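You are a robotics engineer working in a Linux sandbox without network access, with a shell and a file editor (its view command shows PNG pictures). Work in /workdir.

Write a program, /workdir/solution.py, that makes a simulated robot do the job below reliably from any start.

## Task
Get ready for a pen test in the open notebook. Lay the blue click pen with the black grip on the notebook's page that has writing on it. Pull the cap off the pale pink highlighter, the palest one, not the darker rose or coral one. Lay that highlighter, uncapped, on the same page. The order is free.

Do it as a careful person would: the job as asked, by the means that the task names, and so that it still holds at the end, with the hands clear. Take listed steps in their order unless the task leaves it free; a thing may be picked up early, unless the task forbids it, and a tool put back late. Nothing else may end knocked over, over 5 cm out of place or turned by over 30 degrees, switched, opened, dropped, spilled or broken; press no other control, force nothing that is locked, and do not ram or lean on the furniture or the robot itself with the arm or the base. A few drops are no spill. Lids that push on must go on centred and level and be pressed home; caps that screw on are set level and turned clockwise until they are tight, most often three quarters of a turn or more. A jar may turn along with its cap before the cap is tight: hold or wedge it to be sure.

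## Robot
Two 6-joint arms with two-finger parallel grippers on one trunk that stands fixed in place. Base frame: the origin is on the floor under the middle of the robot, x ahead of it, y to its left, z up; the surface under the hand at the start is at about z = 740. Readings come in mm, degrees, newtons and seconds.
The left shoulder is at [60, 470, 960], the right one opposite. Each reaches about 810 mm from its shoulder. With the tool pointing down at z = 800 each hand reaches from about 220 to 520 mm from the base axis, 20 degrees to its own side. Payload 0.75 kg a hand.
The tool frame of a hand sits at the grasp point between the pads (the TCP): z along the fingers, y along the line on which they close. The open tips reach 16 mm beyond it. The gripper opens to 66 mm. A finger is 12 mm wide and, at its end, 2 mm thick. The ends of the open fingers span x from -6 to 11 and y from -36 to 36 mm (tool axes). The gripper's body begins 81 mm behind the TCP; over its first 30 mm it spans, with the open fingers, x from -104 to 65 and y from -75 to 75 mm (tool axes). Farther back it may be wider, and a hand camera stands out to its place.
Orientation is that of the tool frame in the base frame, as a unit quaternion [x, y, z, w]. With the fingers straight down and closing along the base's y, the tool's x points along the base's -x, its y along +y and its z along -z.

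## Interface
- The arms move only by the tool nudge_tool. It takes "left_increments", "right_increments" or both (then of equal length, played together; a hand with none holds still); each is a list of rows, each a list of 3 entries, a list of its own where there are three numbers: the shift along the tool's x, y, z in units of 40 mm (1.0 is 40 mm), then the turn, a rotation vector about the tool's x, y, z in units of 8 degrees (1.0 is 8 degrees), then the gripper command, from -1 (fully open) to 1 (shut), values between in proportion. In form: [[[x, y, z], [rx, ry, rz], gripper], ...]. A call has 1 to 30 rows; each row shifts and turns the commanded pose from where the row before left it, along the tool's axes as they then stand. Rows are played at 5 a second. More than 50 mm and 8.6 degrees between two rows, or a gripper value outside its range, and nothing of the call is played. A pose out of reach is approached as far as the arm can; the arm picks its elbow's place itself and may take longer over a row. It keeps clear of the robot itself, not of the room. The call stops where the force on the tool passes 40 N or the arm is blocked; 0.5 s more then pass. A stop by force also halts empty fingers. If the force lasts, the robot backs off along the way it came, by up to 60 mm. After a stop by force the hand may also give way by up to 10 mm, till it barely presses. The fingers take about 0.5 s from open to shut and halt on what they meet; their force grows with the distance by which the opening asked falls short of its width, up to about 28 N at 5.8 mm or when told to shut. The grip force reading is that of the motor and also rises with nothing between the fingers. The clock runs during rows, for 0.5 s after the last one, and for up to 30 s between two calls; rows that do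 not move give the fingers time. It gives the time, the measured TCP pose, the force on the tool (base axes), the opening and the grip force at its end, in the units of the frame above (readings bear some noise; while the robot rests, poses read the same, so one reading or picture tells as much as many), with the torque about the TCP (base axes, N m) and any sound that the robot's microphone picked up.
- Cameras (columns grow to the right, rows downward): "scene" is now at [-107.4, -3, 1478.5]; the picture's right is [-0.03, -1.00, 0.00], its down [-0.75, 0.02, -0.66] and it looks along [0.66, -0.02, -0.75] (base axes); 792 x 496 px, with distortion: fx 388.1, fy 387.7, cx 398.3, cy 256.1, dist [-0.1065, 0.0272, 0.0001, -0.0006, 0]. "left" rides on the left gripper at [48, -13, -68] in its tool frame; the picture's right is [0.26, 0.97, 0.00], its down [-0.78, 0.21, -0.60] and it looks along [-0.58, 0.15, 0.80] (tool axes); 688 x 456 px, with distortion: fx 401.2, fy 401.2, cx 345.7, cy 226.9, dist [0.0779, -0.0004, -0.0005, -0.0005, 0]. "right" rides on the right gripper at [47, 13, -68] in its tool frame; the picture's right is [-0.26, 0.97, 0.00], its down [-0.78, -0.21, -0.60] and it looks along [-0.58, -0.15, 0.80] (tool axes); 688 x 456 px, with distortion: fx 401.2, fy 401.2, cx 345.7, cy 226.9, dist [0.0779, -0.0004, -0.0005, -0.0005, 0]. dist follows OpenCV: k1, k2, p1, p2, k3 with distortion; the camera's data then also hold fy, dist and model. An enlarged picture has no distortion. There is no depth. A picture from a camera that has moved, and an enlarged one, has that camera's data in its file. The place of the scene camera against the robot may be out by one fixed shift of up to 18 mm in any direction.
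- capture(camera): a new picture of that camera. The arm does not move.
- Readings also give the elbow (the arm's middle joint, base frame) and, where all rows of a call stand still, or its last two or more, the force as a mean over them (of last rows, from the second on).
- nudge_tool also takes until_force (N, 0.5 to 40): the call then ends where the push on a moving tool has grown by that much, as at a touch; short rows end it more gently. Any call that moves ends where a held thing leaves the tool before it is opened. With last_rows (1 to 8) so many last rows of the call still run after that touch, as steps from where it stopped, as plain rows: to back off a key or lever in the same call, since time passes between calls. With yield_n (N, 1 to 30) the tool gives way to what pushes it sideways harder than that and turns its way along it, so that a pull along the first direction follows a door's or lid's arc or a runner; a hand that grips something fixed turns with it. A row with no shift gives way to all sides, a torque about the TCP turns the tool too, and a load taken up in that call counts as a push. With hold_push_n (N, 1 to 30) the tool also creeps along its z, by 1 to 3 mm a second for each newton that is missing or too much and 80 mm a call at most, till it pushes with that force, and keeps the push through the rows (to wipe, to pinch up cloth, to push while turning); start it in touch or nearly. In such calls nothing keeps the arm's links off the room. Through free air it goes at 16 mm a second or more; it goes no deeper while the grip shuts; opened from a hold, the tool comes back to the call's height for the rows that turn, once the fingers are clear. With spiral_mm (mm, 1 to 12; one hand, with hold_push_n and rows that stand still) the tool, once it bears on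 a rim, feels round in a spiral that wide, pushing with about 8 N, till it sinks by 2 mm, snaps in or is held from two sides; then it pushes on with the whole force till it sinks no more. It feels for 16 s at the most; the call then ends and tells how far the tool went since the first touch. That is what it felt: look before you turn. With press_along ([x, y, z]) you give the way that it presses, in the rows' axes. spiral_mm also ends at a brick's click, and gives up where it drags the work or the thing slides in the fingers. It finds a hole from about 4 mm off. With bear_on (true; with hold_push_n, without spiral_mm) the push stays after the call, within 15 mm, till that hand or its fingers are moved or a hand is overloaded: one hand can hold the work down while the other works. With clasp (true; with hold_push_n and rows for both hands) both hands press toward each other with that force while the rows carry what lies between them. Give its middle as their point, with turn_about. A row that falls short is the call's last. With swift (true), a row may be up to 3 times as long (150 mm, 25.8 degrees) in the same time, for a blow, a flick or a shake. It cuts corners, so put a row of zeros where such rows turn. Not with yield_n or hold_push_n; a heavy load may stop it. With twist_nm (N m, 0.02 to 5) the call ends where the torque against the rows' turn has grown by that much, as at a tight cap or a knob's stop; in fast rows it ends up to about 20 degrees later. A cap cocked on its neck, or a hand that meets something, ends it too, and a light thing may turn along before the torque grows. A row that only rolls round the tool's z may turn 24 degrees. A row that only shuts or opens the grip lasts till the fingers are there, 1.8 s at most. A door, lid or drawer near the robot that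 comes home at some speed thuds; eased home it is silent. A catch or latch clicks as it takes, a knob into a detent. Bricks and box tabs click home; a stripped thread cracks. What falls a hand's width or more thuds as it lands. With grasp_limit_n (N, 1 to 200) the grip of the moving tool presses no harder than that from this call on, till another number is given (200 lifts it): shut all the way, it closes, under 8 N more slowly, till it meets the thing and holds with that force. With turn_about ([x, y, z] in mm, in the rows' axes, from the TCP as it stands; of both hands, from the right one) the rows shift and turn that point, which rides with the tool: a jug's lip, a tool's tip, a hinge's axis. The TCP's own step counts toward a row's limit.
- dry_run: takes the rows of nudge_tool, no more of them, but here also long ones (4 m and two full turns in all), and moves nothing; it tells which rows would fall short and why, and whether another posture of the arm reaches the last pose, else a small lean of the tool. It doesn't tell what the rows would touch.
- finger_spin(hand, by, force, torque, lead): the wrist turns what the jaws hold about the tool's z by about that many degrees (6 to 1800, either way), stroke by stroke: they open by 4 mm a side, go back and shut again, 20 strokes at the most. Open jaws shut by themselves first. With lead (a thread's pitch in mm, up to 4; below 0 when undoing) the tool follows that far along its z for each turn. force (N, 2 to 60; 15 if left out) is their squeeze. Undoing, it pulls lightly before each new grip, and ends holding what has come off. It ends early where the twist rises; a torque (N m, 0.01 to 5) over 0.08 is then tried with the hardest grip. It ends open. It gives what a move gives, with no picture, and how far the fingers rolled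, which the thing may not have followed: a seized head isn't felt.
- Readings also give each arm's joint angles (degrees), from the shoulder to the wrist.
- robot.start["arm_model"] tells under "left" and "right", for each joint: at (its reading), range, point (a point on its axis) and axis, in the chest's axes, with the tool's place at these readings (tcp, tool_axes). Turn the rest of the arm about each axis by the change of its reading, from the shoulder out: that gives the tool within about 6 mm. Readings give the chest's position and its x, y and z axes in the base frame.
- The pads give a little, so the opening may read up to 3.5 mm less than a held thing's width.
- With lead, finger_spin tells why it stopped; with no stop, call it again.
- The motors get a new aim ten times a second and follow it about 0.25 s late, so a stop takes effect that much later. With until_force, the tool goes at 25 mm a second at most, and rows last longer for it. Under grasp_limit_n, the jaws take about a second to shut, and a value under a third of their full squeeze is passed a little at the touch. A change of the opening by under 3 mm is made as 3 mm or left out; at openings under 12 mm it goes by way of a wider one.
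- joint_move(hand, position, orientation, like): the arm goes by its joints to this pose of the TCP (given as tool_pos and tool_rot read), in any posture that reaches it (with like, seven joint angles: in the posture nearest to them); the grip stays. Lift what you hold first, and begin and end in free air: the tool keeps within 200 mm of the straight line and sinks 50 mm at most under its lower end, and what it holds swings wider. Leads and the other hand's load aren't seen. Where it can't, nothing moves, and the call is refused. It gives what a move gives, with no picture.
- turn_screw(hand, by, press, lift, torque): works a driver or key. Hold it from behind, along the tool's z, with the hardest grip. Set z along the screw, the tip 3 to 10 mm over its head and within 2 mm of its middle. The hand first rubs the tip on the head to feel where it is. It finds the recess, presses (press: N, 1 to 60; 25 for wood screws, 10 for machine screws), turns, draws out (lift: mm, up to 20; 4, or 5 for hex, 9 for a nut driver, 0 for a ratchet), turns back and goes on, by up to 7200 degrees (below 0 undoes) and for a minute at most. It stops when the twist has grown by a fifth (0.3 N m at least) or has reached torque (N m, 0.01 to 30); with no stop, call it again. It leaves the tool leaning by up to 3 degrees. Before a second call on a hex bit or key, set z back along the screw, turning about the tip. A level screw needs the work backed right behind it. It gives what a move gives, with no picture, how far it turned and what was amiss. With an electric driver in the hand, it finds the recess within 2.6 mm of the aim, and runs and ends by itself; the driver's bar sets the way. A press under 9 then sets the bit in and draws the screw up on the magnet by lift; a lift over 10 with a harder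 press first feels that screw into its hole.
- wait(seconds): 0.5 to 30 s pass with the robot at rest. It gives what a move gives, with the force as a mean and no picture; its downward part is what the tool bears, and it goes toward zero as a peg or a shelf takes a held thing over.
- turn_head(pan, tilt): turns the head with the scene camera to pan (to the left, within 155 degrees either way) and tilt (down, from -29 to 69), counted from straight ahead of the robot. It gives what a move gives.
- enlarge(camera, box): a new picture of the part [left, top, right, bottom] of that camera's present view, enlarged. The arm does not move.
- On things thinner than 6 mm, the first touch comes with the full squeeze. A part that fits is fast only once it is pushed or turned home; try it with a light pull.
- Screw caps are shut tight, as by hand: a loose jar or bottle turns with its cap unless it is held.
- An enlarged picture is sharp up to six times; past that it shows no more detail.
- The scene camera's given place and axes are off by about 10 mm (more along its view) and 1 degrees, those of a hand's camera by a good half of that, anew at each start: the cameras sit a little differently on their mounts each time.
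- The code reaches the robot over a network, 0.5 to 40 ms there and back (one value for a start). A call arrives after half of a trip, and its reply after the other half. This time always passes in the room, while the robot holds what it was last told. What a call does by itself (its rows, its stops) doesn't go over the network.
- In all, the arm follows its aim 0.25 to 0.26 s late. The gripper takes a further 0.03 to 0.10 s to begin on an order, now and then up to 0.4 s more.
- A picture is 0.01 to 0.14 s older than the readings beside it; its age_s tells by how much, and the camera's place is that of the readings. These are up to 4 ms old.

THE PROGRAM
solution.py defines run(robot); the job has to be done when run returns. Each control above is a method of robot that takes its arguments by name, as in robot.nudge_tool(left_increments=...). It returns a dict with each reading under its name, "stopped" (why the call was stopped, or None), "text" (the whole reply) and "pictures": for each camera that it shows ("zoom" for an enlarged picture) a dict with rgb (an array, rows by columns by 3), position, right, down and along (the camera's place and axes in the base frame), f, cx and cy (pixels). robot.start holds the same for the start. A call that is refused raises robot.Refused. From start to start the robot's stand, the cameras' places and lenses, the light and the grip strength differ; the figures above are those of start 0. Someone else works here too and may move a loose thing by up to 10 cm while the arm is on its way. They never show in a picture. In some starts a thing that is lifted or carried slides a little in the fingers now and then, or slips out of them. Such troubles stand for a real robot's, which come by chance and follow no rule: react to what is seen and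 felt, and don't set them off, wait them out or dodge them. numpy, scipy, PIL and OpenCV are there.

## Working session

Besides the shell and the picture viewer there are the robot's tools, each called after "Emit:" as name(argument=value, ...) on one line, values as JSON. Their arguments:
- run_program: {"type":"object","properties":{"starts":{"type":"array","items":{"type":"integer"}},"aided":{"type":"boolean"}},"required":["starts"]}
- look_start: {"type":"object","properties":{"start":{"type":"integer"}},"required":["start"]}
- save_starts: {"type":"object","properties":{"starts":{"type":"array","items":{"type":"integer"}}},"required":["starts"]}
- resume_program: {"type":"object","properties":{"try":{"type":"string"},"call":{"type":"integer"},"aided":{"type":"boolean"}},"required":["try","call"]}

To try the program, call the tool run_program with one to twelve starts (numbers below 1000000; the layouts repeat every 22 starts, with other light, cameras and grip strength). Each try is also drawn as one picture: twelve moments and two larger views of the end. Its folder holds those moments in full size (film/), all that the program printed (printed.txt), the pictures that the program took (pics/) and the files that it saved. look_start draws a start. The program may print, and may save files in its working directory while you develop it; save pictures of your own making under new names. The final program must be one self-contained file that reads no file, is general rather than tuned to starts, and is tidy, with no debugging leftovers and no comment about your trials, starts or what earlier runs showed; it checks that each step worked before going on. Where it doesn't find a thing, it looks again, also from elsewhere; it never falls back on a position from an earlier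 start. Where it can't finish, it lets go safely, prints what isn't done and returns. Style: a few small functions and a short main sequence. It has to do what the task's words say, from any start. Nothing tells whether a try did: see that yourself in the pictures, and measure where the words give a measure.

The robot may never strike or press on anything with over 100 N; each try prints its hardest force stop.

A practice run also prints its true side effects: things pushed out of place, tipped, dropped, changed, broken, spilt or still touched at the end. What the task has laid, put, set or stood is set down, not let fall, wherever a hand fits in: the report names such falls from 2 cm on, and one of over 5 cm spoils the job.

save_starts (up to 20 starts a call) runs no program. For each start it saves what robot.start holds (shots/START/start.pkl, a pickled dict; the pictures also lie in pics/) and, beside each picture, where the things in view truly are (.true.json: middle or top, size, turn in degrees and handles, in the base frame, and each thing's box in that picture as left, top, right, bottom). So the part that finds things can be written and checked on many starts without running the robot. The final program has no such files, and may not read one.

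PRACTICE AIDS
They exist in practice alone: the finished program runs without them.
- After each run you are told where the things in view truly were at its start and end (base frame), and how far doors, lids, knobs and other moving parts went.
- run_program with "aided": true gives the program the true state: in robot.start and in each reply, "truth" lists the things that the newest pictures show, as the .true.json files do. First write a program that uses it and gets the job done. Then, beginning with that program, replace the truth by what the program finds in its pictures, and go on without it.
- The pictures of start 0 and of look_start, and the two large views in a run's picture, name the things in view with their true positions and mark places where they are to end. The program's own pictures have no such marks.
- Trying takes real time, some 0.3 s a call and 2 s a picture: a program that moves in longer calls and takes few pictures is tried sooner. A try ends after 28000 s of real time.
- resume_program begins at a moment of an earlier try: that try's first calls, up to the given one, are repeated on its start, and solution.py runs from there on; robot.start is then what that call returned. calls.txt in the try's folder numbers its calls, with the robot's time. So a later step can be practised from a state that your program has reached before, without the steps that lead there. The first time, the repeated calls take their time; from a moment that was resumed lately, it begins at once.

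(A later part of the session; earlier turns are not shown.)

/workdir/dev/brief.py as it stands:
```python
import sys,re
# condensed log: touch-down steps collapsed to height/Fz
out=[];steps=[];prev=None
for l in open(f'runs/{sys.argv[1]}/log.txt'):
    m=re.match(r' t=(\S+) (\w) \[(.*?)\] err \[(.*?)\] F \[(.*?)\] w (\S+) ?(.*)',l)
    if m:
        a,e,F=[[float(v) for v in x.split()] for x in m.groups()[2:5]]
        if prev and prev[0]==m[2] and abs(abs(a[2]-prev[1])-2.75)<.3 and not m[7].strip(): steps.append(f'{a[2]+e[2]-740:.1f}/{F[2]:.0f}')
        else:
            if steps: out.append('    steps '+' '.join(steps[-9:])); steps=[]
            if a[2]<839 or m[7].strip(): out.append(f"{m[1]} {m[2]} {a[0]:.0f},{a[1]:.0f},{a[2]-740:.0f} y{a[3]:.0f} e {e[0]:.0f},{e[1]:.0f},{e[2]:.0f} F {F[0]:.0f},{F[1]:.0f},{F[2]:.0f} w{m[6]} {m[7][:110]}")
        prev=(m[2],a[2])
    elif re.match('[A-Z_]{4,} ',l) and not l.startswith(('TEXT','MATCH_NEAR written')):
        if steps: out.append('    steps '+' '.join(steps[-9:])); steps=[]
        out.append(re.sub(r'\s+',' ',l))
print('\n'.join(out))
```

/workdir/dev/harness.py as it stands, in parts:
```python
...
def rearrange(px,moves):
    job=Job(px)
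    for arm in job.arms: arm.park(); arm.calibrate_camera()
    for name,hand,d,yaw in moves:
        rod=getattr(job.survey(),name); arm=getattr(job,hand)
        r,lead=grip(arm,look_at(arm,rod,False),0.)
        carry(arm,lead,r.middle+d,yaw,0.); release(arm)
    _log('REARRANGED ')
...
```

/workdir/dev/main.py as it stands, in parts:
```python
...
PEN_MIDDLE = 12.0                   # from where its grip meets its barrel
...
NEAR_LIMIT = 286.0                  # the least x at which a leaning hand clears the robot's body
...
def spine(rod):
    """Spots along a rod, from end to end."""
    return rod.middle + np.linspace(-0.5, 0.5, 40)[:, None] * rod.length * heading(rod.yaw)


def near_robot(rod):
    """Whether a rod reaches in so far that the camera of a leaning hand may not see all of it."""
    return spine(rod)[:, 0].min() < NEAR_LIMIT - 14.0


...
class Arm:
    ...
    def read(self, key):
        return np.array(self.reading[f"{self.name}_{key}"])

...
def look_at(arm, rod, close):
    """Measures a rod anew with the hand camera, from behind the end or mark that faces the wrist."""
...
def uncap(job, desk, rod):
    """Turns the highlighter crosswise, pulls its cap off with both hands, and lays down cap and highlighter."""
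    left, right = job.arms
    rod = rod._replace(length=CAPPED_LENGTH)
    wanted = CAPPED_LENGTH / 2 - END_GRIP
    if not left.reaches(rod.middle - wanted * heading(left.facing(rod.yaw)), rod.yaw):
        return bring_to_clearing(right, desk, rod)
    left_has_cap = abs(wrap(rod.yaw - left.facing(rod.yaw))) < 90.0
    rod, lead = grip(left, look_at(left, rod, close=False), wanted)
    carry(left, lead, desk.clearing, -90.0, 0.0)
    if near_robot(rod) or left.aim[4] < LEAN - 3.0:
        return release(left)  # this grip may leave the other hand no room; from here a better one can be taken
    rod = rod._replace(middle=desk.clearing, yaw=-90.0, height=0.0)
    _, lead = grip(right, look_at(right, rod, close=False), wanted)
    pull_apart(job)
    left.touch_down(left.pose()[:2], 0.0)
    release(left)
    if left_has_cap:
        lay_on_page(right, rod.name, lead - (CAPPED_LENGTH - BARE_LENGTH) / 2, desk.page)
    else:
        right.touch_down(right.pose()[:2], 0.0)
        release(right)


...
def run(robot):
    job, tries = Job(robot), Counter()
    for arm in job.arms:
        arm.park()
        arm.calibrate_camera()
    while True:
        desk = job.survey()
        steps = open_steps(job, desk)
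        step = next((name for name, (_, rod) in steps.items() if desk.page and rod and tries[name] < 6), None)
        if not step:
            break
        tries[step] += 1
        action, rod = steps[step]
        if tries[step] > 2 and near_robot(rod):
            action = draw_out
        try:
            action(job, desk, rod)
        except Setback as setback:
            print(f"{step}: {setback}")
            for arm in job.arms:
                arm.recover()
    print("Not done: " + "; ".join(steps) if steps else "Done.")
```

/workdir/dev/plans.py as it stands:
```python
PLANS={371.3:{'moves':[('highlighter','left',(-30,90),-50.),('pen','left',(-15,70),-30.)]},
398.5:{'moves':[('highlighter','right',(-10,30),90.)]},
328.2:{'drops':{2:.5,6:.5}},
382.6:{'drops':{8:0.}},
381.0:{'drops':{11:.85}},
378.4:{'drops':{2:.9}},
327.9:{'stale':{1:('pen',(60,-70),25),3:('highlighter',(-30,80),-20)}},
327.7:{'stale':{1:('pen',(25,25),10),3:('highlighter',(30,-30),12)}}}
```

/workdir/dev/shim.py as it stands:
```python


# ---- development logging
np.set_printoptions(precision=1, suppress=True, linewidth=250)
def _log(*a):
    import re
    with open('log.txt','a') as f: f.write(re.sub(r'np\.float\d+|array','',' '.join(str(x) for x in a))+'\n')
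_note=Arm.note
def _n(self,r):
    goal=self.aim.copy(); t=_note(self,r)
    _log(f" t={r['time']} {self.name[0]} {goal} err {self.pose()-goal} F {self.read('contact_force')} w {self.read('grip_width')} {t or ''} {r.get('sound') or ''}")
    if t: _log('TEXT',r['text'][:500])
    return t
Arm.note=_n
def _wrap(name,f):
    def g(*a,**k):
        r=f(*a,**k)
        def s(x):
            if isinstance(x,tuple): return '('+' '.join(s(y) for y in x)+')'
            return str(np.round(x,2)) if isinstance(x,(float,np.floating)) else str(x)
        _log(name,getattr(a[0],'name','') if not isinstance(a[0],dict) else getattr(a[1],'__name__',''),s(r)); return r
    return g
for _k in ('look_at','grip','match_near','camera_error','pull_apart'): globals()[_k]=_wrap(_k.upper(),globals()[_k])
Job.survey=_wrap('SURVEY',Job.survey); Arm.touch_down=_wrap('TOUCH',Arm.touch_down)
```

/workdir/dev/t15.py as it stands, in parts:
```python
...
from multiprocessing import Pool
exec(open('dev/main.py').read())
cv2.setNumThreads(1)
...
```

Emit:
resume_program(try="016_start26", call=227)

```text
start 26: the program ran to its end; ended at 318 s after 75 calls; force stops 0; side effects: none; picture: runs/018_start26/film.png
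truly, at the start (base frame, mm): blue wave pen middle [315.0, -49.0, 745.0], turned -90.0 degrees; notebook's left page top [504.0, -100.0, 753.0], turned -81.0 degrees; pale pink highlighter middle [357.0, 50.0, 745.0], turned -90.0 degrees; pale pink highlighter cap middle [301.0, 50.0, 745.0], turned -90.0 degrees; white postcard middle [500.0, 250.0, 740.0], turned -84.0 degrees; coral felt pen cap middle [495.0, 55.0, 746.0], turned -87.0 degrees; raised right page middle [555.0, -227.0, 786.0], its own corners [[443.0, -183.0, 753.0], [464.0, -308.0, 802.0], [666.0, -276.0, 802.0], [648.0, -151.0, 753.0]], 96% lying open; rose highlighter cap middle [491.0, 36.0, 746.0], turned -83.0 degrees; brown felt pen cap middle [538.0, -427.0, 861.0], turned -12.0 degrees; red felt pen cap middle [527.0, -436.0, 861.0], turned 78.0 degrees; coral felt pen middle [551.0, 58.0, 745.0], turned -87.0 degrees; rose highlighter middle [547.0, 43.0, 745.0], turned -83.0 degrees; blue wave pen clip middle [359.0, -43.0, 747.0], turned to -0.0 degrees (shut 0.0, open 12.0); brown gel pen middle [530.0, 13.0, 745.0], turned -81.0 degrees; notebook cover middle [556.0, -243.0, 742.0], turned to 180.0 degrees (shut 0.0, open 180.0); blue felt pen cap middle [518.0, -486.0, 861.0], turned 79.0 degrees
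truly, at the end (base frame, mm): blue wave pen middle [510.0, -79.0, 758.0], turned -83.0 degrees; notebook's left page top [504.0, -100.0, 753.0], turned -81.0 degrees; pale pink highlighter middle [504.0, -117.0, 759.0], turned -84.0 degrees; pale pink highlighter cap middle [336.0, 85.0, 745.0], turned 179.0 degrees; white postcard middle [500.0, 250.0, 740.0], turned -84.0 degrees; pink postcard middle [490.0, 430.0, 740.0], turned -95.0 degrees; raised right page middle [555.0, -227.0, 786.0], its own corners [[443.0, -183.0, 753.0], [464.0, -309.0, 801.0], [666.0, -277.0, 801.0], [648.0, -151.0, 753.0]], 96% lying open; notebook cover middle [556.0, -243.0, 742.0], turned to 180.0 degrees (shut 0.0, open 180.0); blossom pen pouch middle [530.0, -460.0, 800.0]; blossom notebook middle [534.0, -96.0, 747.0], turned -81.0 degrees; coral felt pen cap middle [495.0, 55.0, 746.0], turned -87.0 degrees; rose highlighter cap middle [491.0, 36.0, 746.0], turned -83.0 degrees; lilac puffy sticker middle [465.0, 558.0, 741.0], turned -90.0 degrees; blue wave pen clip middle [553.0, -67.0, 757.0], turned to -0.0 degrees (shut 0.0, open 12.0); brown gel pen tip middle [471.0, 4.0, 746.0], slid to -0.0 (shut 0.0, open 4.0); coral felt pen middle [551.0, 58.0, 745.0], turned -87.0 degrees
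truly, parts that move: blue wave pen clip turns from 0 (shut) to 12 (open) degrees: -0 at the start, -0 to -0 on the way, -0 at the end; notebook cover turns from 0 (shut) to 180 (open) degrees: 180 at the start, 180 to 180 on the way, 180 at the end; brown gel pen tip slides from 0 (shut) to 4 (open) mm: -0 at the start, -0 to -0 on the way, -0 at the end; blue wave pen button slides from 0 (shut) to 5 (open) mm: -0 at the start, -0 to -0 on the way, -0 at the end; brown gel pen clip turns from 0 (shut) to 12 (open) degrees: -0 at the start, -0 to -0 on the way, -0 at the end; brown gel pen button slides from 0 (shut) to 5 (open) mm: -0 at the start, -0 to -0 on the way, -0 at the end
Done.
```

```bash
cd /workdir && python3 dev/brief.py 018_start26 | cut -c1-200 | head -34
```

```text
CAMERA_ERROR [ 2.3 -5.8 -2.6] 
CAMERA_ERROR [-0.5 3.5 -5.4] 
MATCH_NEAR pen_junction (0.97 [516.7 -89.9] 8.0) 
MATCH_NEAR highlighter_end (0.91 [295.8 73.8] 236.0) 
MATCH_NEAR highlighter_end (0.65 [233.3 -23.9] 417.0) 
SURVEY ((0.98 [ 547.6 -105.3] 9.0) (pen [528.6 -88.2] 8.0 138.0 13.0) (highlighter [264.5 24.9] -122.6 115.98 0.0) [343. -42.]) 
254.3 r 256,-83,70 y57 e -0,-5,-7 F -6,-15,2 w65.8  
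MATCH_NEAR highlighter_end (0.48 [252.3 21. ] 56.4) 
LOOK_AT right (highlighter [281.7 69.8] -122.6 115.98 0.0) 
MATCH_NEAR pen_junction (0.97 [516.7 -89.9] 8.0) 
MATCH_NEAR highlighter_end (0.91 [295.2 73. ] 236.0) 
MATCH_NEAR highlighter_end (0.68 [232.2 -25.6] 417.0) 
SURVEY ((0.98 [ 547.6 -105.3] 9.0) (pen [528.6 -88.2] 8.0 138.0 13.0) (highlighter [263.7 23.7] -122.6 116.98 0.0) [343. -42.]) 
267.9 r 256,-85,70 y56 e -2,-6,-5 F -7,-15,0 w65.8  
MATCH_NEAR highlighter_end None 
268.8 r 256,-85,95 y56 e -4,-9,-22 F -1,-2,-9 w65.8  
MATCH_NEAR highlighter_end (0.52 [252.6 23.3] 56.4) 
LOOK_AT right (highlighter [282.1 72.5] -122.6 116.98 0.0) 
271.2 r 286,2,21 y56 e -1,-9,-8 F -3,-12,7 w65.8  
MATCH_NEAR highlighter_end (0.96 [246. -2.7] 55.4) 
LOOK_AT right (highlighter [277.4 45.2] -122.6 116.98 0.0) 
272.2 r 286,-25,21 y55 e -5,-4,-19 F 5,13,-10 w65.8  
MATCH_NEAR highlighter_end None 
273.3 r 286,-25,46 y55 e -4,-4,-20 F 6,13,-10 w65.8  
MATCH_NEAR highlighter_end (0.52 [243.1 -9.5] 53.4) 
LOOK_AT right (highlighter [273.4 37. ] -122.6 116.98 0.0) 
275.8 r 286,57,21 y53 e -2,-7,-9 F -4,-15,6 w30.1  
276.5 r 288,64,21 y53 e -2,-7,-8 F -4,-17,5 w30.1  
    steps 11.1/6 8.2/7 5.1/9 4.5/10 4.1/9 0.1/7 -0.7/11 -0.7/6 -0.8/4
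TOUCH right 739.34 
284.5 r 288,63,10 y53 e -0,-6,-10 F -2,-10,3 w6.0  
GRIP right ((highlighter [273.4 37. ] -122.6 116.98 0.0) -24.14) 
286.0 r 288,63,53 y53 e -4,-9,-28 F 3,8,-8 w6.0  
291.1 r 563,-117,43 y5 e -6,-2,-11 F -15,-14,4 w6.0  
```

```bash
cd /workdir && python3 - <<'EOF'
s=open('dev/main.py').read()
def rep(a,b):
    global s
    assert s.count(a)==1,a
    s=s.replace(a,b)
rep('''def near_robot(rod):
    """Whether a rod reaches in so far that the camera of a leaning hand may not see all of it."""
    return spine(rod)[:, 0].min() < NEAR_LIMIT - 14.0
''','''def near_robot(rod, margin):
    """Whether a rod's end or mark lies nearer than the camera of a leaning hand can see, or within margin of that."""
    nearest = rod.middle[0] - PEN_MIDDLE if rod.name == "pen" else spine(rod)[:, 0].min()
    return nearest < NEAR_LIMIT - 30.0 + margin
''')
rep('if near_robot(rod) or left','if near_robot(rod, 15.0) or left')
rep('''        tries[step] += 1
        action, rod = steps[step]
        if tries[step] > 2 and near_robot(rod):
            action = draw_out
''','''        action, rod = steps[step]
        if near_robot(rod, 10.0 * tries[step]):
            action = draw_out
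        tries[step] += 1
''')
open('dev/main.py','w').write(s)
h=open('dev/harness.py').read()
h=h.replace("for name,hand,d,yaw in moves:","for name,hand,d,yaw,ld in moves:").replace("look_at(arm,rod,False),0.)","look_at(arm,rod,False),ld)")
open('dev/harness.py','w').write(h)
open('dev/plans.py','w').write('''PLANS={398.5:{'moves':[('pen','right',(-62,-10),0.,-38.)]},
381.0:{'drops':{11:.85}},
327.7:{'moves':[('highlighter','left',(-50,20),-20.,-10.)]},
371.3:{'moves':[('highlighter','left',(-135,-20),-90.,0.),('pen','right',(-70,-90),50.,-20.)]}}
''')
EOF
awk 'length>120{print FILENAME": "FNR": "length}' dev/main.py
cat dev/main.py dev/shim.py dev/harness.py dev/plans.py > solution.py
```

```text
(no output)
```

Emit:
run_program(starts=[22,23,26,29])

```text
start 22: the program ran to its end; ended at 391 s after 365 calls; force stops 0; side effects: none; picture: runs/019_start22/film.png
truly, at the start (base frame, mm): blue wave pen middle [365.0, 1.0, 745.0], turned -90.0 degrees; notebook's left page top [554.0, -50.0, 753.0], turned -81.0 degrees; pale pink highlighter middle [408.0, 100.0, 745.0], turned -90.0 degrees; pale pink highlighter cap middle [351.0, 100.0, 745.0], turned -90.0 degrees; red felt pen cap middle [577.0, -386.0, 861.0], turned 78.0 degrees; brown felt pen cap middle [588.0, -377.0, 861.0], turned -12.0 degrees; raised right page middle [605.0, -177.0, 786.0], its own corners [[493.0, -133.0, 753.0], [514.0, -258.0, 802.0], [716.0, -227.0, 802.0], [698.0, -101.0, 753.0]], 96% lying open; coral felt pen cap middle [545.0, 105.0, 746.0], turned -87.0 degrees; blue wave pen clip middle [409.0, 6.0, 747.0], turned to -0.0 degrees (shut 0.0, open 12.0); rose highlighter cap middle [541.0, 86.0, 746.0], turned -83.0 degrees; blue wave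 pen button middle [434.0, 0.0, 744.0], slid to -0.0 (shut 0.0, open 5.0); white postcard middle [550.0, 300.0, 740.0], turned -84.0 degrees; blue felt pen cap middle [568.0, -436.0, 861.0], turned 79.0 degrees; clear gel pen button middle [597.0, -425.0, 870.0], slid to -0.0 (shut 0.0, open 5.0); notebook cover middle [606.0, -193.0, 742.0], turned to 180.0 degrees (shut 0.0, open 180.0); grey felt pen cap middle [568.0, -450.0, 861.0], turned 167.0 degrees
truly, at the end (base frame, mm): blue wave pen middle [556.0, -33.0, 758.0], turned -79.0 degrees; notebook's left page top [553.0, -50.0, 753.0], turned -81.0 degrees; pale pink highlighter middle [565.0, -78.0, 759.0], turned 97.0 degrees; pale pink highlighter cap middle [334.0, 86.0, 745.0], turned 179.0 degrees; white postcard middle [550.0, 300.0, 740.0], turned -84.0 degrees; red felt pen cap middle [577.0, -386.0, 861.0], turned 78.0 degrees; brown felt pen cap middle [588.0, -377.0, 861.0], turned -12.0 degrees; blue felt pen cap middle [568.0, -436.0, 861.0], turned 79.0 degrees; blossom pen pouch middle [580.0, -410.0, 800.0]; white and orange pen middle [593.0, -418.0, 804.0], turned 106.0 degrees; black ballpoint pen middle [588.0, -429.0, 805.0], turned 89.0 degrees; coral felt pen cap middle [545.0, 105.0, 746.0], turned -87.0 degrees; pink postcard middle [540.0, 480.0, 740.0], turned -95.0 degrees; raised right page middle [605.0, -178.0, 785.0], its own corners [[492.0, -133.0, 753.0], [514.0, -259.0, 799.0], [716.0, -228.0, 799.0], [698.0, -101.0, 753.0]], 96% lying open; rose highlighter cap middle [541.0, 86.0, 746.0], turned -83.0 degrees; notebook cover middle [606.0, -193.0, 742.0], turned to 180.0 degrees (shut 0.0, open 180.0)
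truly, parts that move: blue wave pen clip turns from 0 (shut) to 12 (open) degrees: -0 at the start, -0 to -0 on the way, -0 at the end; blue wave pen button slides from 0 (shut) to 5 (open) mm: -0 at the start, -0 to -0 on the way, -0 at the end; clear gel pen button slides from 0 (shut) to 5 (open) mm: -0 at the start, -0 to -0 on the way, -0 at the end; notebook cover turns from 0 (shut) to 180 (open) degrees: 180 at the start, 180 to 180 on the way, 180 at the end; brown gel pen tip slides from 0 (shut) to 4 (open) mm: -0 at the start, -0 to -0 on the way, -0 at the end; brown gel pen clip turns from 0 (shut) to 12 (open) degrees: -0 at the start, -0 to -0 on the way, -0 at the end; brown gel pen button slides from 0 (shut) to 5 (open) mm: -0 at the start, -0 to -0 on the way, -0 at the end; pink gel pen button slides from 0 (shut) to 5 (open) mm: -0 at the start, -0 to -0 on the way, -0 at the end
Done.

start 23: the program ran to its end; ended at 316 s after 301 calls; force stops 0; side effects: none; picture: runs/019_start23/film.png
truly, at the start (base frame, mm): blue wave pen middle [314.0, -49.0, 745.0], turned -90.0 degrees; notebook's left page top [504.0, -100.0, 753.0], turned -81.0 degrees; pale pink highlighter middle [358.0, 50.0, 745.0], turned -90.0 degrees; coral felt pen cap middle [495.0, 55.0, 746.0], turned -87.0 degrees; rose highlighter cap middle [491.0, 36.0, 746.0], turned -83.0 degrees; pale pink highlighter cap middle [301.0, 50.0, 745.0], turned -90.0 degrees; white postcard middle [500.0, 250.0, 740.0], turned -84.0 degrees; blue wave pen clip middle [359.0, -43.0, 747.0], turned to -0.0 degrees (shut 0.0, open 12.0); brown gel pen middle [530.0, 13.0, 745.0], turned -81.0 degrees; coral felt pen middle [551.0, 58.0, 745.0],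 turned -87.0 degrees; rose highlighter middle [547.0, 43.0, 745.0], turned -83.0 degrees; blue wave pen button middle [384.0, -50.0, 744.0], slid to -0.0 (shut 0.0, open 5.0); raised right page middle [555.0, -227.0, 786.0], its own corners [[443.0, -183.0, 753.0], [464.0, -308.0, 802.0], [666.0, -277.0, 802.0], [648.0, -151.0, 753.0]], 96% lying open; brown gel pen button middle [599.0, 25.0, 744.0], slid to -0.0 (shut 0.0, open 5.0); eraser middle [640.0, 160.0, 746.0], turned -20.0 degrees; brown felt pen cap middle [538.0, -427.0, 861.0], turned -12.0 degrees
truly, at the end (base frame, mm): blue wave pen middle [498.0, -80.0, 759.0], turned -167.0 degrees; notebook's left page top [504.0, -100.0, 753.0], turned -81.0 degrees; pale pink highlighter middle [513.0, -117.0, 759.0], turned 102.0 degrees; white postcard middle [500.0, 250.0, 740.0], turned -84.0 degrees; pale pink highlighter cap middle [322.0, 53.0, 745.0], turned 2.0 degrees; pink postcard middle [490.0, 430.0, 740.0], turned -95.0 degrees; raised right page middle [555.0, -227.0, 786.0], its own corners [[443.0, -183.0, 753.0], [464.0, -309.0, 801.0], [666.0, -277.0, 801.0], [648.0, -151.0, 753.0]], 96% lying open; notebook cover middle [556.0, -243.0, 742.0], turned to 180.0 degrees (shut 0.0, open 180.0); blossom pen pouch middle [530.0, -460.0, 800.0]; blossom notebook middle [534.0, -96.0, 747.0], turned -81.0 degrees; coral felt pen cap middle [495.0, 55.0, 746.0], turned -87.0 degrees; rose highlighter cap middle [491.0, 36.0, 746.0], turned -83.0 degrees; blue wave pen clip middle [542.0, -72.0, 764.0], turned to -0.0 degrees (shut 0.0, open 12.0); lilac puffy sticker middle [465.0, 558.0, 741.0], turned -90.0 degrees; brown gel pen tip middle [471.0, 4.0, 746.0], slid to -0.0 (shut 0.0, open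 4.0); blue wave pen button middle [566.0, -64.0, 758.0], slid to -0.0 (shut 0.0, open 5.0)
truly, parts that move: blue wave pen clip turns from 0 (shut) to 12 (open) degrees: -0 at the start, -0 to -0 on the way, -0 at the end; blue wave pen button slides from 0 (shut) to 5 (open) mm: -0 at the start, -0 to -0 on the way, -0 at the end; brown gel pen button slides from 0 (shut) to 5 (open) mm: -0 at the start, -0 to -0 on the way, -0 at the end; notebook cover turns from 0 (shut) to 180 (open) degrees: 180 at the start, 180 to 180 on the way, 180 at the end; brown gel pen tip slides from 0 (shut) to 4 (open) mm: -0 at the start, -0 to -0 on the way, -0 at the end; brown gel pen clip turns from 0 (shut) to 12 (open) degrees: -0 at the start, -0 to -0 on the way, -0 at the end
Done.

start 26: the program ran to its end; ended at 301 s after 294 calls; force stops 0; side effects: none; picture: runs/019_start26/film.png
truly, at the start (base frame, mm): blue wave pen middle [315.0, -49.0, 745.0], turned -90.0 degrees; notebook's left page top [504.0, -100.0, 753.0], turned -81.0 degrees; pale pink highlighter middle [357.0, 50.0, 745.0], turned -90.0 degrees; pale pink highlighter cap middle [301.0, 50.0, 745.0], turned -90.0 degrees; white postcard middle [500.0, 250.0, 740.0], turned -84.0 degrees; coral felt pen cap middle [495.0, 55.0, 746.0], turned -87.0 degrees; raised right page middle [555.0, -227.0, 786.0], its own corners [[443.0, -183.0, 753.0], [464.0, -308.0, 802.0], [666.0, -276.0, 802.0], [648.0, -151.0, 753.0]], 96% lying open; rose highlighter cap middle [491.0, 36.0, 746.0], turned -83.0 degrees; brown felt pen cap middle [538.0, -427.0, 861.0], turned -12.0 degrees; red felt pen cap middle [527.0, -436.0, 861.0], turned 78.0 degrees; coral felt pen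 middle [551.0, 58.0, 745.0], turned -87.0 degrees; rose highlighter middle [547.0, 43.0, 745.0], turned -83.0 degrees; blue wave pen clip middle [359.0, -43.0, 747.0], turned to -0.0 degrees (shut 0.0, open 12.0); brown gel pen middle [530.0, 13.0, 745.0], turned -81.0 degrees; notebook cover middle [556.0, -243.0, 742.0], turned to 180.0 degrees (shut 0.0, open 180.0); blue felt pen cap middle [518.0, -486.0, 861.0], turned 79.0 degrees
truly, at the end (base frame, mm): blue wave pen middle [511.0, -79.0, 758.0], turned -82.0 degrees; notebook's left page top [504.0, -100.0, 753.0], turned -81.0 degrees; pale pink highlighter middle [512.0, -116.0, 759.0], turned 98.0 degrees; white postcard middle [500.0, 250.0, 740.0], turned -84.0 degrees; pale pink highlighter cap middle [338.0, 85.0, 745.0], turned 180.0 degrees; pink postcard middle [490.0, 430.0, 740.0], turned -95.0 degrees; raised right page middle [555.0, -227.0, 785.0], its own corners [[443.0, -183.0, 753.0], [464.0, -309.0, 801.0], [666.0, -277.0, 800.0], [648.0, -151.0, 753.0]], 96% lying open; notebook cover middle [556.0, -243.0, 742.0], turned to 180.0 degrees (shut 0.0, open 180.0); blossom pen pouch middle [530.0, -460.0, 800.0]; coral felt pen cap middle [495.0, 55.0, 746.0], turned -87.0 degrees; blossom notebook middle [534.0, -96.0, 747.0], turned -81.0 degrees; rose highlighter cap middle [491.0, 36.0, 746.0], turned -83.0 degrees; lilac puffy sticker middle [465.0, 558.0, 741.0], turned -90.0 degrees; brown gel pen tip middle [471.0, 4.0, 746.0], slid to -0.0 (shut 0.0, open 4.0); blue wave pen clip middle [554.0, -67.0, 757.0], turned to -0.0 degrees (shut 0.0, open 12.0); sticker sheet middle [500.0, 570.0, 740.0], turned -90.0 degrees
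truly, parts that move: blue wave pen clip turns from 0 (shut) to 12 (open) degrees: -0 at the start, -0 to -0 on the way, -0 at the end; notebook cover turns from 0 (shut) to 180 (open) degrees: 180 at the start, 180 to 180 on the way, 180 at the end; blue wave pen button slides from 0 (shut) to 5 (open) mm: -0 at the start, -0 to -0 on the way, -0 at the end; brown gel pen tip slides from 0 (shut) to 4 (open) mm: -0 at the start, -0 to -0 on the way, -0 at the end; brown gel pen clip turns from 0 (shut) to 12 (open) degrees: -0 at the start, -0 to -0 on the way, -0 at the end; brown gel pen button slides from 0 (shut) to 5 (open) mm: -0 at the start, -0 to -0 on the way, -0 at the end; binding strip turns from 20 (shut) to 179 (open) degrees: 54.6 at the start, 54.6 to 54.6 on the way, 54.6 at the end
uncap the highlighter and lay it on the page: right hand: it lost what it held
Done.

start 29: the program ran to its end; ended at 277 s after 281 calls; force stops 0; side effects: none; picture: runs/019_start29/film.png
truly, at the start (base frame, mm): blue wave pen middle [314.0, -49.0, 745.0], turned -90.0 degrees; notebook's left page top [504.0, -100.0, 753.0], turned -81.0 degrees; pale pink highlighter middle [358.0, 50.0, 745.0], turned -90.0 degrees; pale pink highlighter cap middle [301.0, 50.0, 745.0], turned -90.0 degrees; blue wave pen clip middle [359.0, -43.0, 747.0], turned to -0.0 degrees (shut 0.0, open 12.0); blue wave pen button middle [384.0, -50.0, 744.0], slid to -0.0 (shut 0.0, open 5.0); coral felt pen cap middle [495.0, 55.0, 746.0], turned -87.0 degrees; rose highlighter cap middle [491.0, 36.0, 746.0], turned -83.0 degrees; brown gel pen tip middle [471.0, 4.0, 746.0], slid to -0.0 (shut 0.0, open 4.0); raised right page middle [555.0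, -227.0, 786.0], its own corners [[443.0, -183.0, 753.0], [464.0, -308.0, 802.0], [666.0, -277.0, 802.0], [648.0, -151.0, 753.0]], 96% lying open; white postcard middle [500.0, 250.0, 740.0], turned -84.0 degrees; blossom notebook middle [534.0, -96.0, 747.0], turned -81.0 degrees; brown gel pen middle [530.0, 13.0, 745.0], turned -81.0 degrees; coral felt pen middle [551.0, 58.0, 745.0], turned -87.0 degrees; rose highlighter middle [547.0, 43.0, 745.0], turned -83.0 degrees; brown gel pen clip middle [566.0, 15.0, 748.0], turned to -0.0 degrees (shut 0.0, open 12.0)
truly, at the end (base frame, mm): blue wave pen middle [487.0, -82.0, 758.0], turned -80.0 degrees; notebook's left page top [504.0, -100.0, 753.0], turned -81.0 degrees; pale pink highlighter middle [502.0, -127.0, 759.0], turned 99.0 degrees; pale pink highlighter cap middle [336.0, 90.0, 745.0], turned 179.0 degrees; white postcard middle [500.0, 250.0, 740.0], turned -84.0 degrees; pink postcard middle [490.0, 430.0, 740.0], turned -95.0 degrees; raised right page middle [555.0, -227.0, 786.0], its own corners [[443.0, -183.0, 753.0], [464.0, -309.0, 801.0], [666.0, -277.0, 801.0], [648.0, -151.0, 753.0]], 96% lying open; notebook cover middle [556.0, -243.0, 742.0], turned to 180.0 degrees (shut 0.0, open 180.0); blossom pen pouch middle [530.0, -460.0, 800.0]; coral felt pen cap middle [495.0, 55.0, 746.0], turned -87.0 degrees; blossom notebook middle [534.0, -96.0, 747.0], turned -81.0 degrees; blue wave pen clip middle [530.0, -69.0, 757.0], turned to -0.0 degrees (shut 0.0, open 12.0); rose highlighter cap middle [491.0, 36.0, 746.0], turned -83.0 degrees; lilac puffy sticker middle [465.0, 558.0, 741.0], turned -90.0 degrees; blue wave pen button middle [556.0, -72.0, 758.0], slid to -0.0 (shut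 0.0, open 5.0); brown gel pen tip middle [471.0, 4.0, 746.0], slid to -0.0 (shut 0.0, open 4.0)
truly, parts that move: blue wave pen clip turns from 0 (shut) to 12 (open) degrees: -0 at the start, -0 to -0 on the way, -0 at the end; blue wave pen button slides from 0 (shut) to 5 (open) mm: -0 at the start, -0 to -0 on the way, -0 at the end; brown gel pen tip slides from 0 (shut) to 4 (open) mm: -0 at the start, -0 to -0 on the way, -0 at the end; brown gel pen clip turns from 0 (shut) to 12 (open) degrees: -0 at the start, -0 to -0 on the way, -0 at the end; notebook cover turns from 0 (shut) to 180 (open) degrees: 180 at the start, 180 to 180 on the way, 180 at the end; clear gel pen clip turns from 0 (shut) to 12 (open) degrees: -0 at the start, -0 to -0 on the way, -0 at the end; brown gel pen button slides from 0 (shut) to 5 (open) mm: -0 at the start, -0 to -0 on the way, -0 at the end
Done.
```

```bash
cd /workdir; for s in 22 23 26 29; do echo "== $s: rows at lean 12: $(grep -cE ' 12\. ?\] err' runs/019_start$s/log.txt)"; grep -E '^(SURVEY|REARR|GRIP)' runs/019_start$s/log.txt | sed -E 's/ +/ /g; s/SURVEY \(\([^)]*\)/S/' | cut -c1-120; done; cp dev/main.py solution.py; python3 -c "import ast;ast.parse(open('solution.py').read())"
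```

```text
== 22: rows at lean 12: 0
S (pen [377. -19.] 0.0 138.0 0.0) (highlighter [408.5 81.8] 0.16 149.0 0.0) [319. -25.])
GRIP left ((highlighter [397.7 106.1] 0.16 149.0 0.0) 0.8)
S (pen [377. -19.] 0.0 138.0 0.0) (highlighter [263.1 66.5] -91.65 142.96 0.0) [340. -15.])
GRIP right ((pen [372.8 -2.3] 0.0 138.0 0.0) -19.89)
REARRANGED 
S (pen [ 302.4 -111.7] 42.0 138.0 0.0) (highlighter [263.1 66.5] -91.65 142.96 0.0) [340. 13.])
GRIP right ((pen [300.8 -93.7] 42.0 138.0 0.0) -2.2)
S (pen [571.5 -32.3] 13.0 138.0 13.0) (highlighter [261. 84.5] -91.6 143.0 0.0) [340. -15.])
GRIP left ((highlighter [260.9 87.8] -91.6 142.0 0.0) 50.17)
S (pen [571.5 -32.3] 13.0 138.0 13.0) (highlighter [336.7 -12.5] 89.47 142.99 0.0) [340. -15.])
GRIP left ((highlighter [337.3 -11.2] 89.47 142.0 0.0) 49.59)
GRIP right ((highlighter [335.4 -17.9] -90.0 142.0 0.0) 49.77)
S (pen [571.5 -32.3] 13.0 138.0 13.0) (highlighter [337.1 -73.5] -90.95 128.95 0.0) [340. -15.])
GRIP right ((highlighter [331.4 -75.3] -90.95 128.95 0.0) -0.56)
S (pen [565.7 -33.6] 12.0 138.0 13.0) (highlighter [571.6 -81. ] -173.0 125.0 13.0) [340. -15.])
== 23: rows at lean 12: 43
S (pen [311. -66.] 0.0 138.0 0.0) (highlighter [341.5 36. ] -0.0 149.0 0.0) [340. -15.])
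GRIP right ((pen [324.1 -45.7] 0.0 138.0 0.0) -38.73)
REARRANGED 
S (pen [246.9 -76.9] 351.0 138.0 0.0) (highlighter [341.5 35.5] -0.38 149.0 0.0) [360. -15.])
S (pen [352.8 -32. ] 91.0 138.0 0.0) (highlighter [340.5 30.8] -0.16 149.0 0.0) [340. -15.])
S (pen [352.8 -32. ] 91.0 138.0 0.0) (highlighter [340.5 30.8] -0.16 149.0 0.0) [340. -15.])
GRIP right ((pen [355.3 -6. ] 91.0 138.0 0.0) -1.99)
S (pen [503.1 -67.2] 15.0 138.0 13.0) (highlighter [342.5 57.3] 0.23 149.01 0.0) [340. -43.])
GRIP left ((highlighter [353.4 50.2] 0.23 142.0 0.0) 49.86)
GRIP right ((highlighter [338.9 -38.8] -90.0 142.0 0.0) 50.18)
S (pen [503.1 -67.2] 15.0 138.0 13.0) (highlighter [ 516.7 -108.7] -167.0 125.0 13.0) [340. -43.])
== 26: rows at lean 12: 48
S (pen [316. -57.] 0.0 138.0 0.0) (highlighter [348. 44.7] -0.23 148.01 0.0) [340. -15.])
GRIP right ((pen [328. -60.9] 0.0 138.0 0.0) 0.04)
S (pen [531. -91.9] 8.0 138.0 13.0) (highlighter [360. 40.8] 0.16 148.0 0.0) [340. -15.])
GRIP left ((highlighter [347.3 56. ] 0.16 142.0 0.0) 50.5)
GRIP right ((highlighter [341.2 -18.7] -90.0 142.0 0.0) 51.06)
S (pen [530.6 -87.9] 8.0 138.0 13.0) (highlighter [276.7 14.4] -128.48 128.99 0.0) [360. -34.])
S (pen [530.6 -88. ] 8.0 138.0 13.0) (highlighter [359.8 -43.5] 87.52 128.99 0.0) [312. -15.])
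GRIP right ((highlighter [353.9 -32. ] 87.52 128.99 0.0) -1.53)
S (pen [524.4 -76.6] 7.0 138.0 13.0) (highlighter [ 523. -116.9] -171.0 125.0 13.0) [340. -31.])
== 29: rows at lean 12: 50
S (pen [309. -43.2] -1.0 138.0 0.0) (highlighter [337.5 54.6] -0.48 140.99 0.0) [340. -15.])
GRIP left ((highlighter [359.8 54. ] -0.48 140.99 0.0) -8.22)
REARRANGED 
S (pen [309. -43.2] -1.0 138.0 0.0) (highlighter [284.3 82.1] -18.0 139.0 0.0) [352. -40.])
GRIP right ((pen [321.7 -50.9] -1.0 138.0 0.0) 0.84)
S (pen [490. -80.4] 10.0 138.0 13.0) (highlighter [297. 74.3] -18.41 140.0 0.0) [340. -43.])
S (pen [490. -80.5] 9.0 138.0 13.0) (highlighter [342.3 -40. ] -96.0 140.0 0.0) [340. -15.])
GRIP left ((highlighter [342.2 -42.2] -96.0 142.0 0.0) 50.02)
GRIP right ((highlighter [342.9 -9.5] -90.0 142.0 0.0) 48.87)
S (pen [490. -80.5] 9.0 138.0 13.0) (highlighter [ 495.4 -127.7] -170.0 125.0 13.0) [340. -15.])
```

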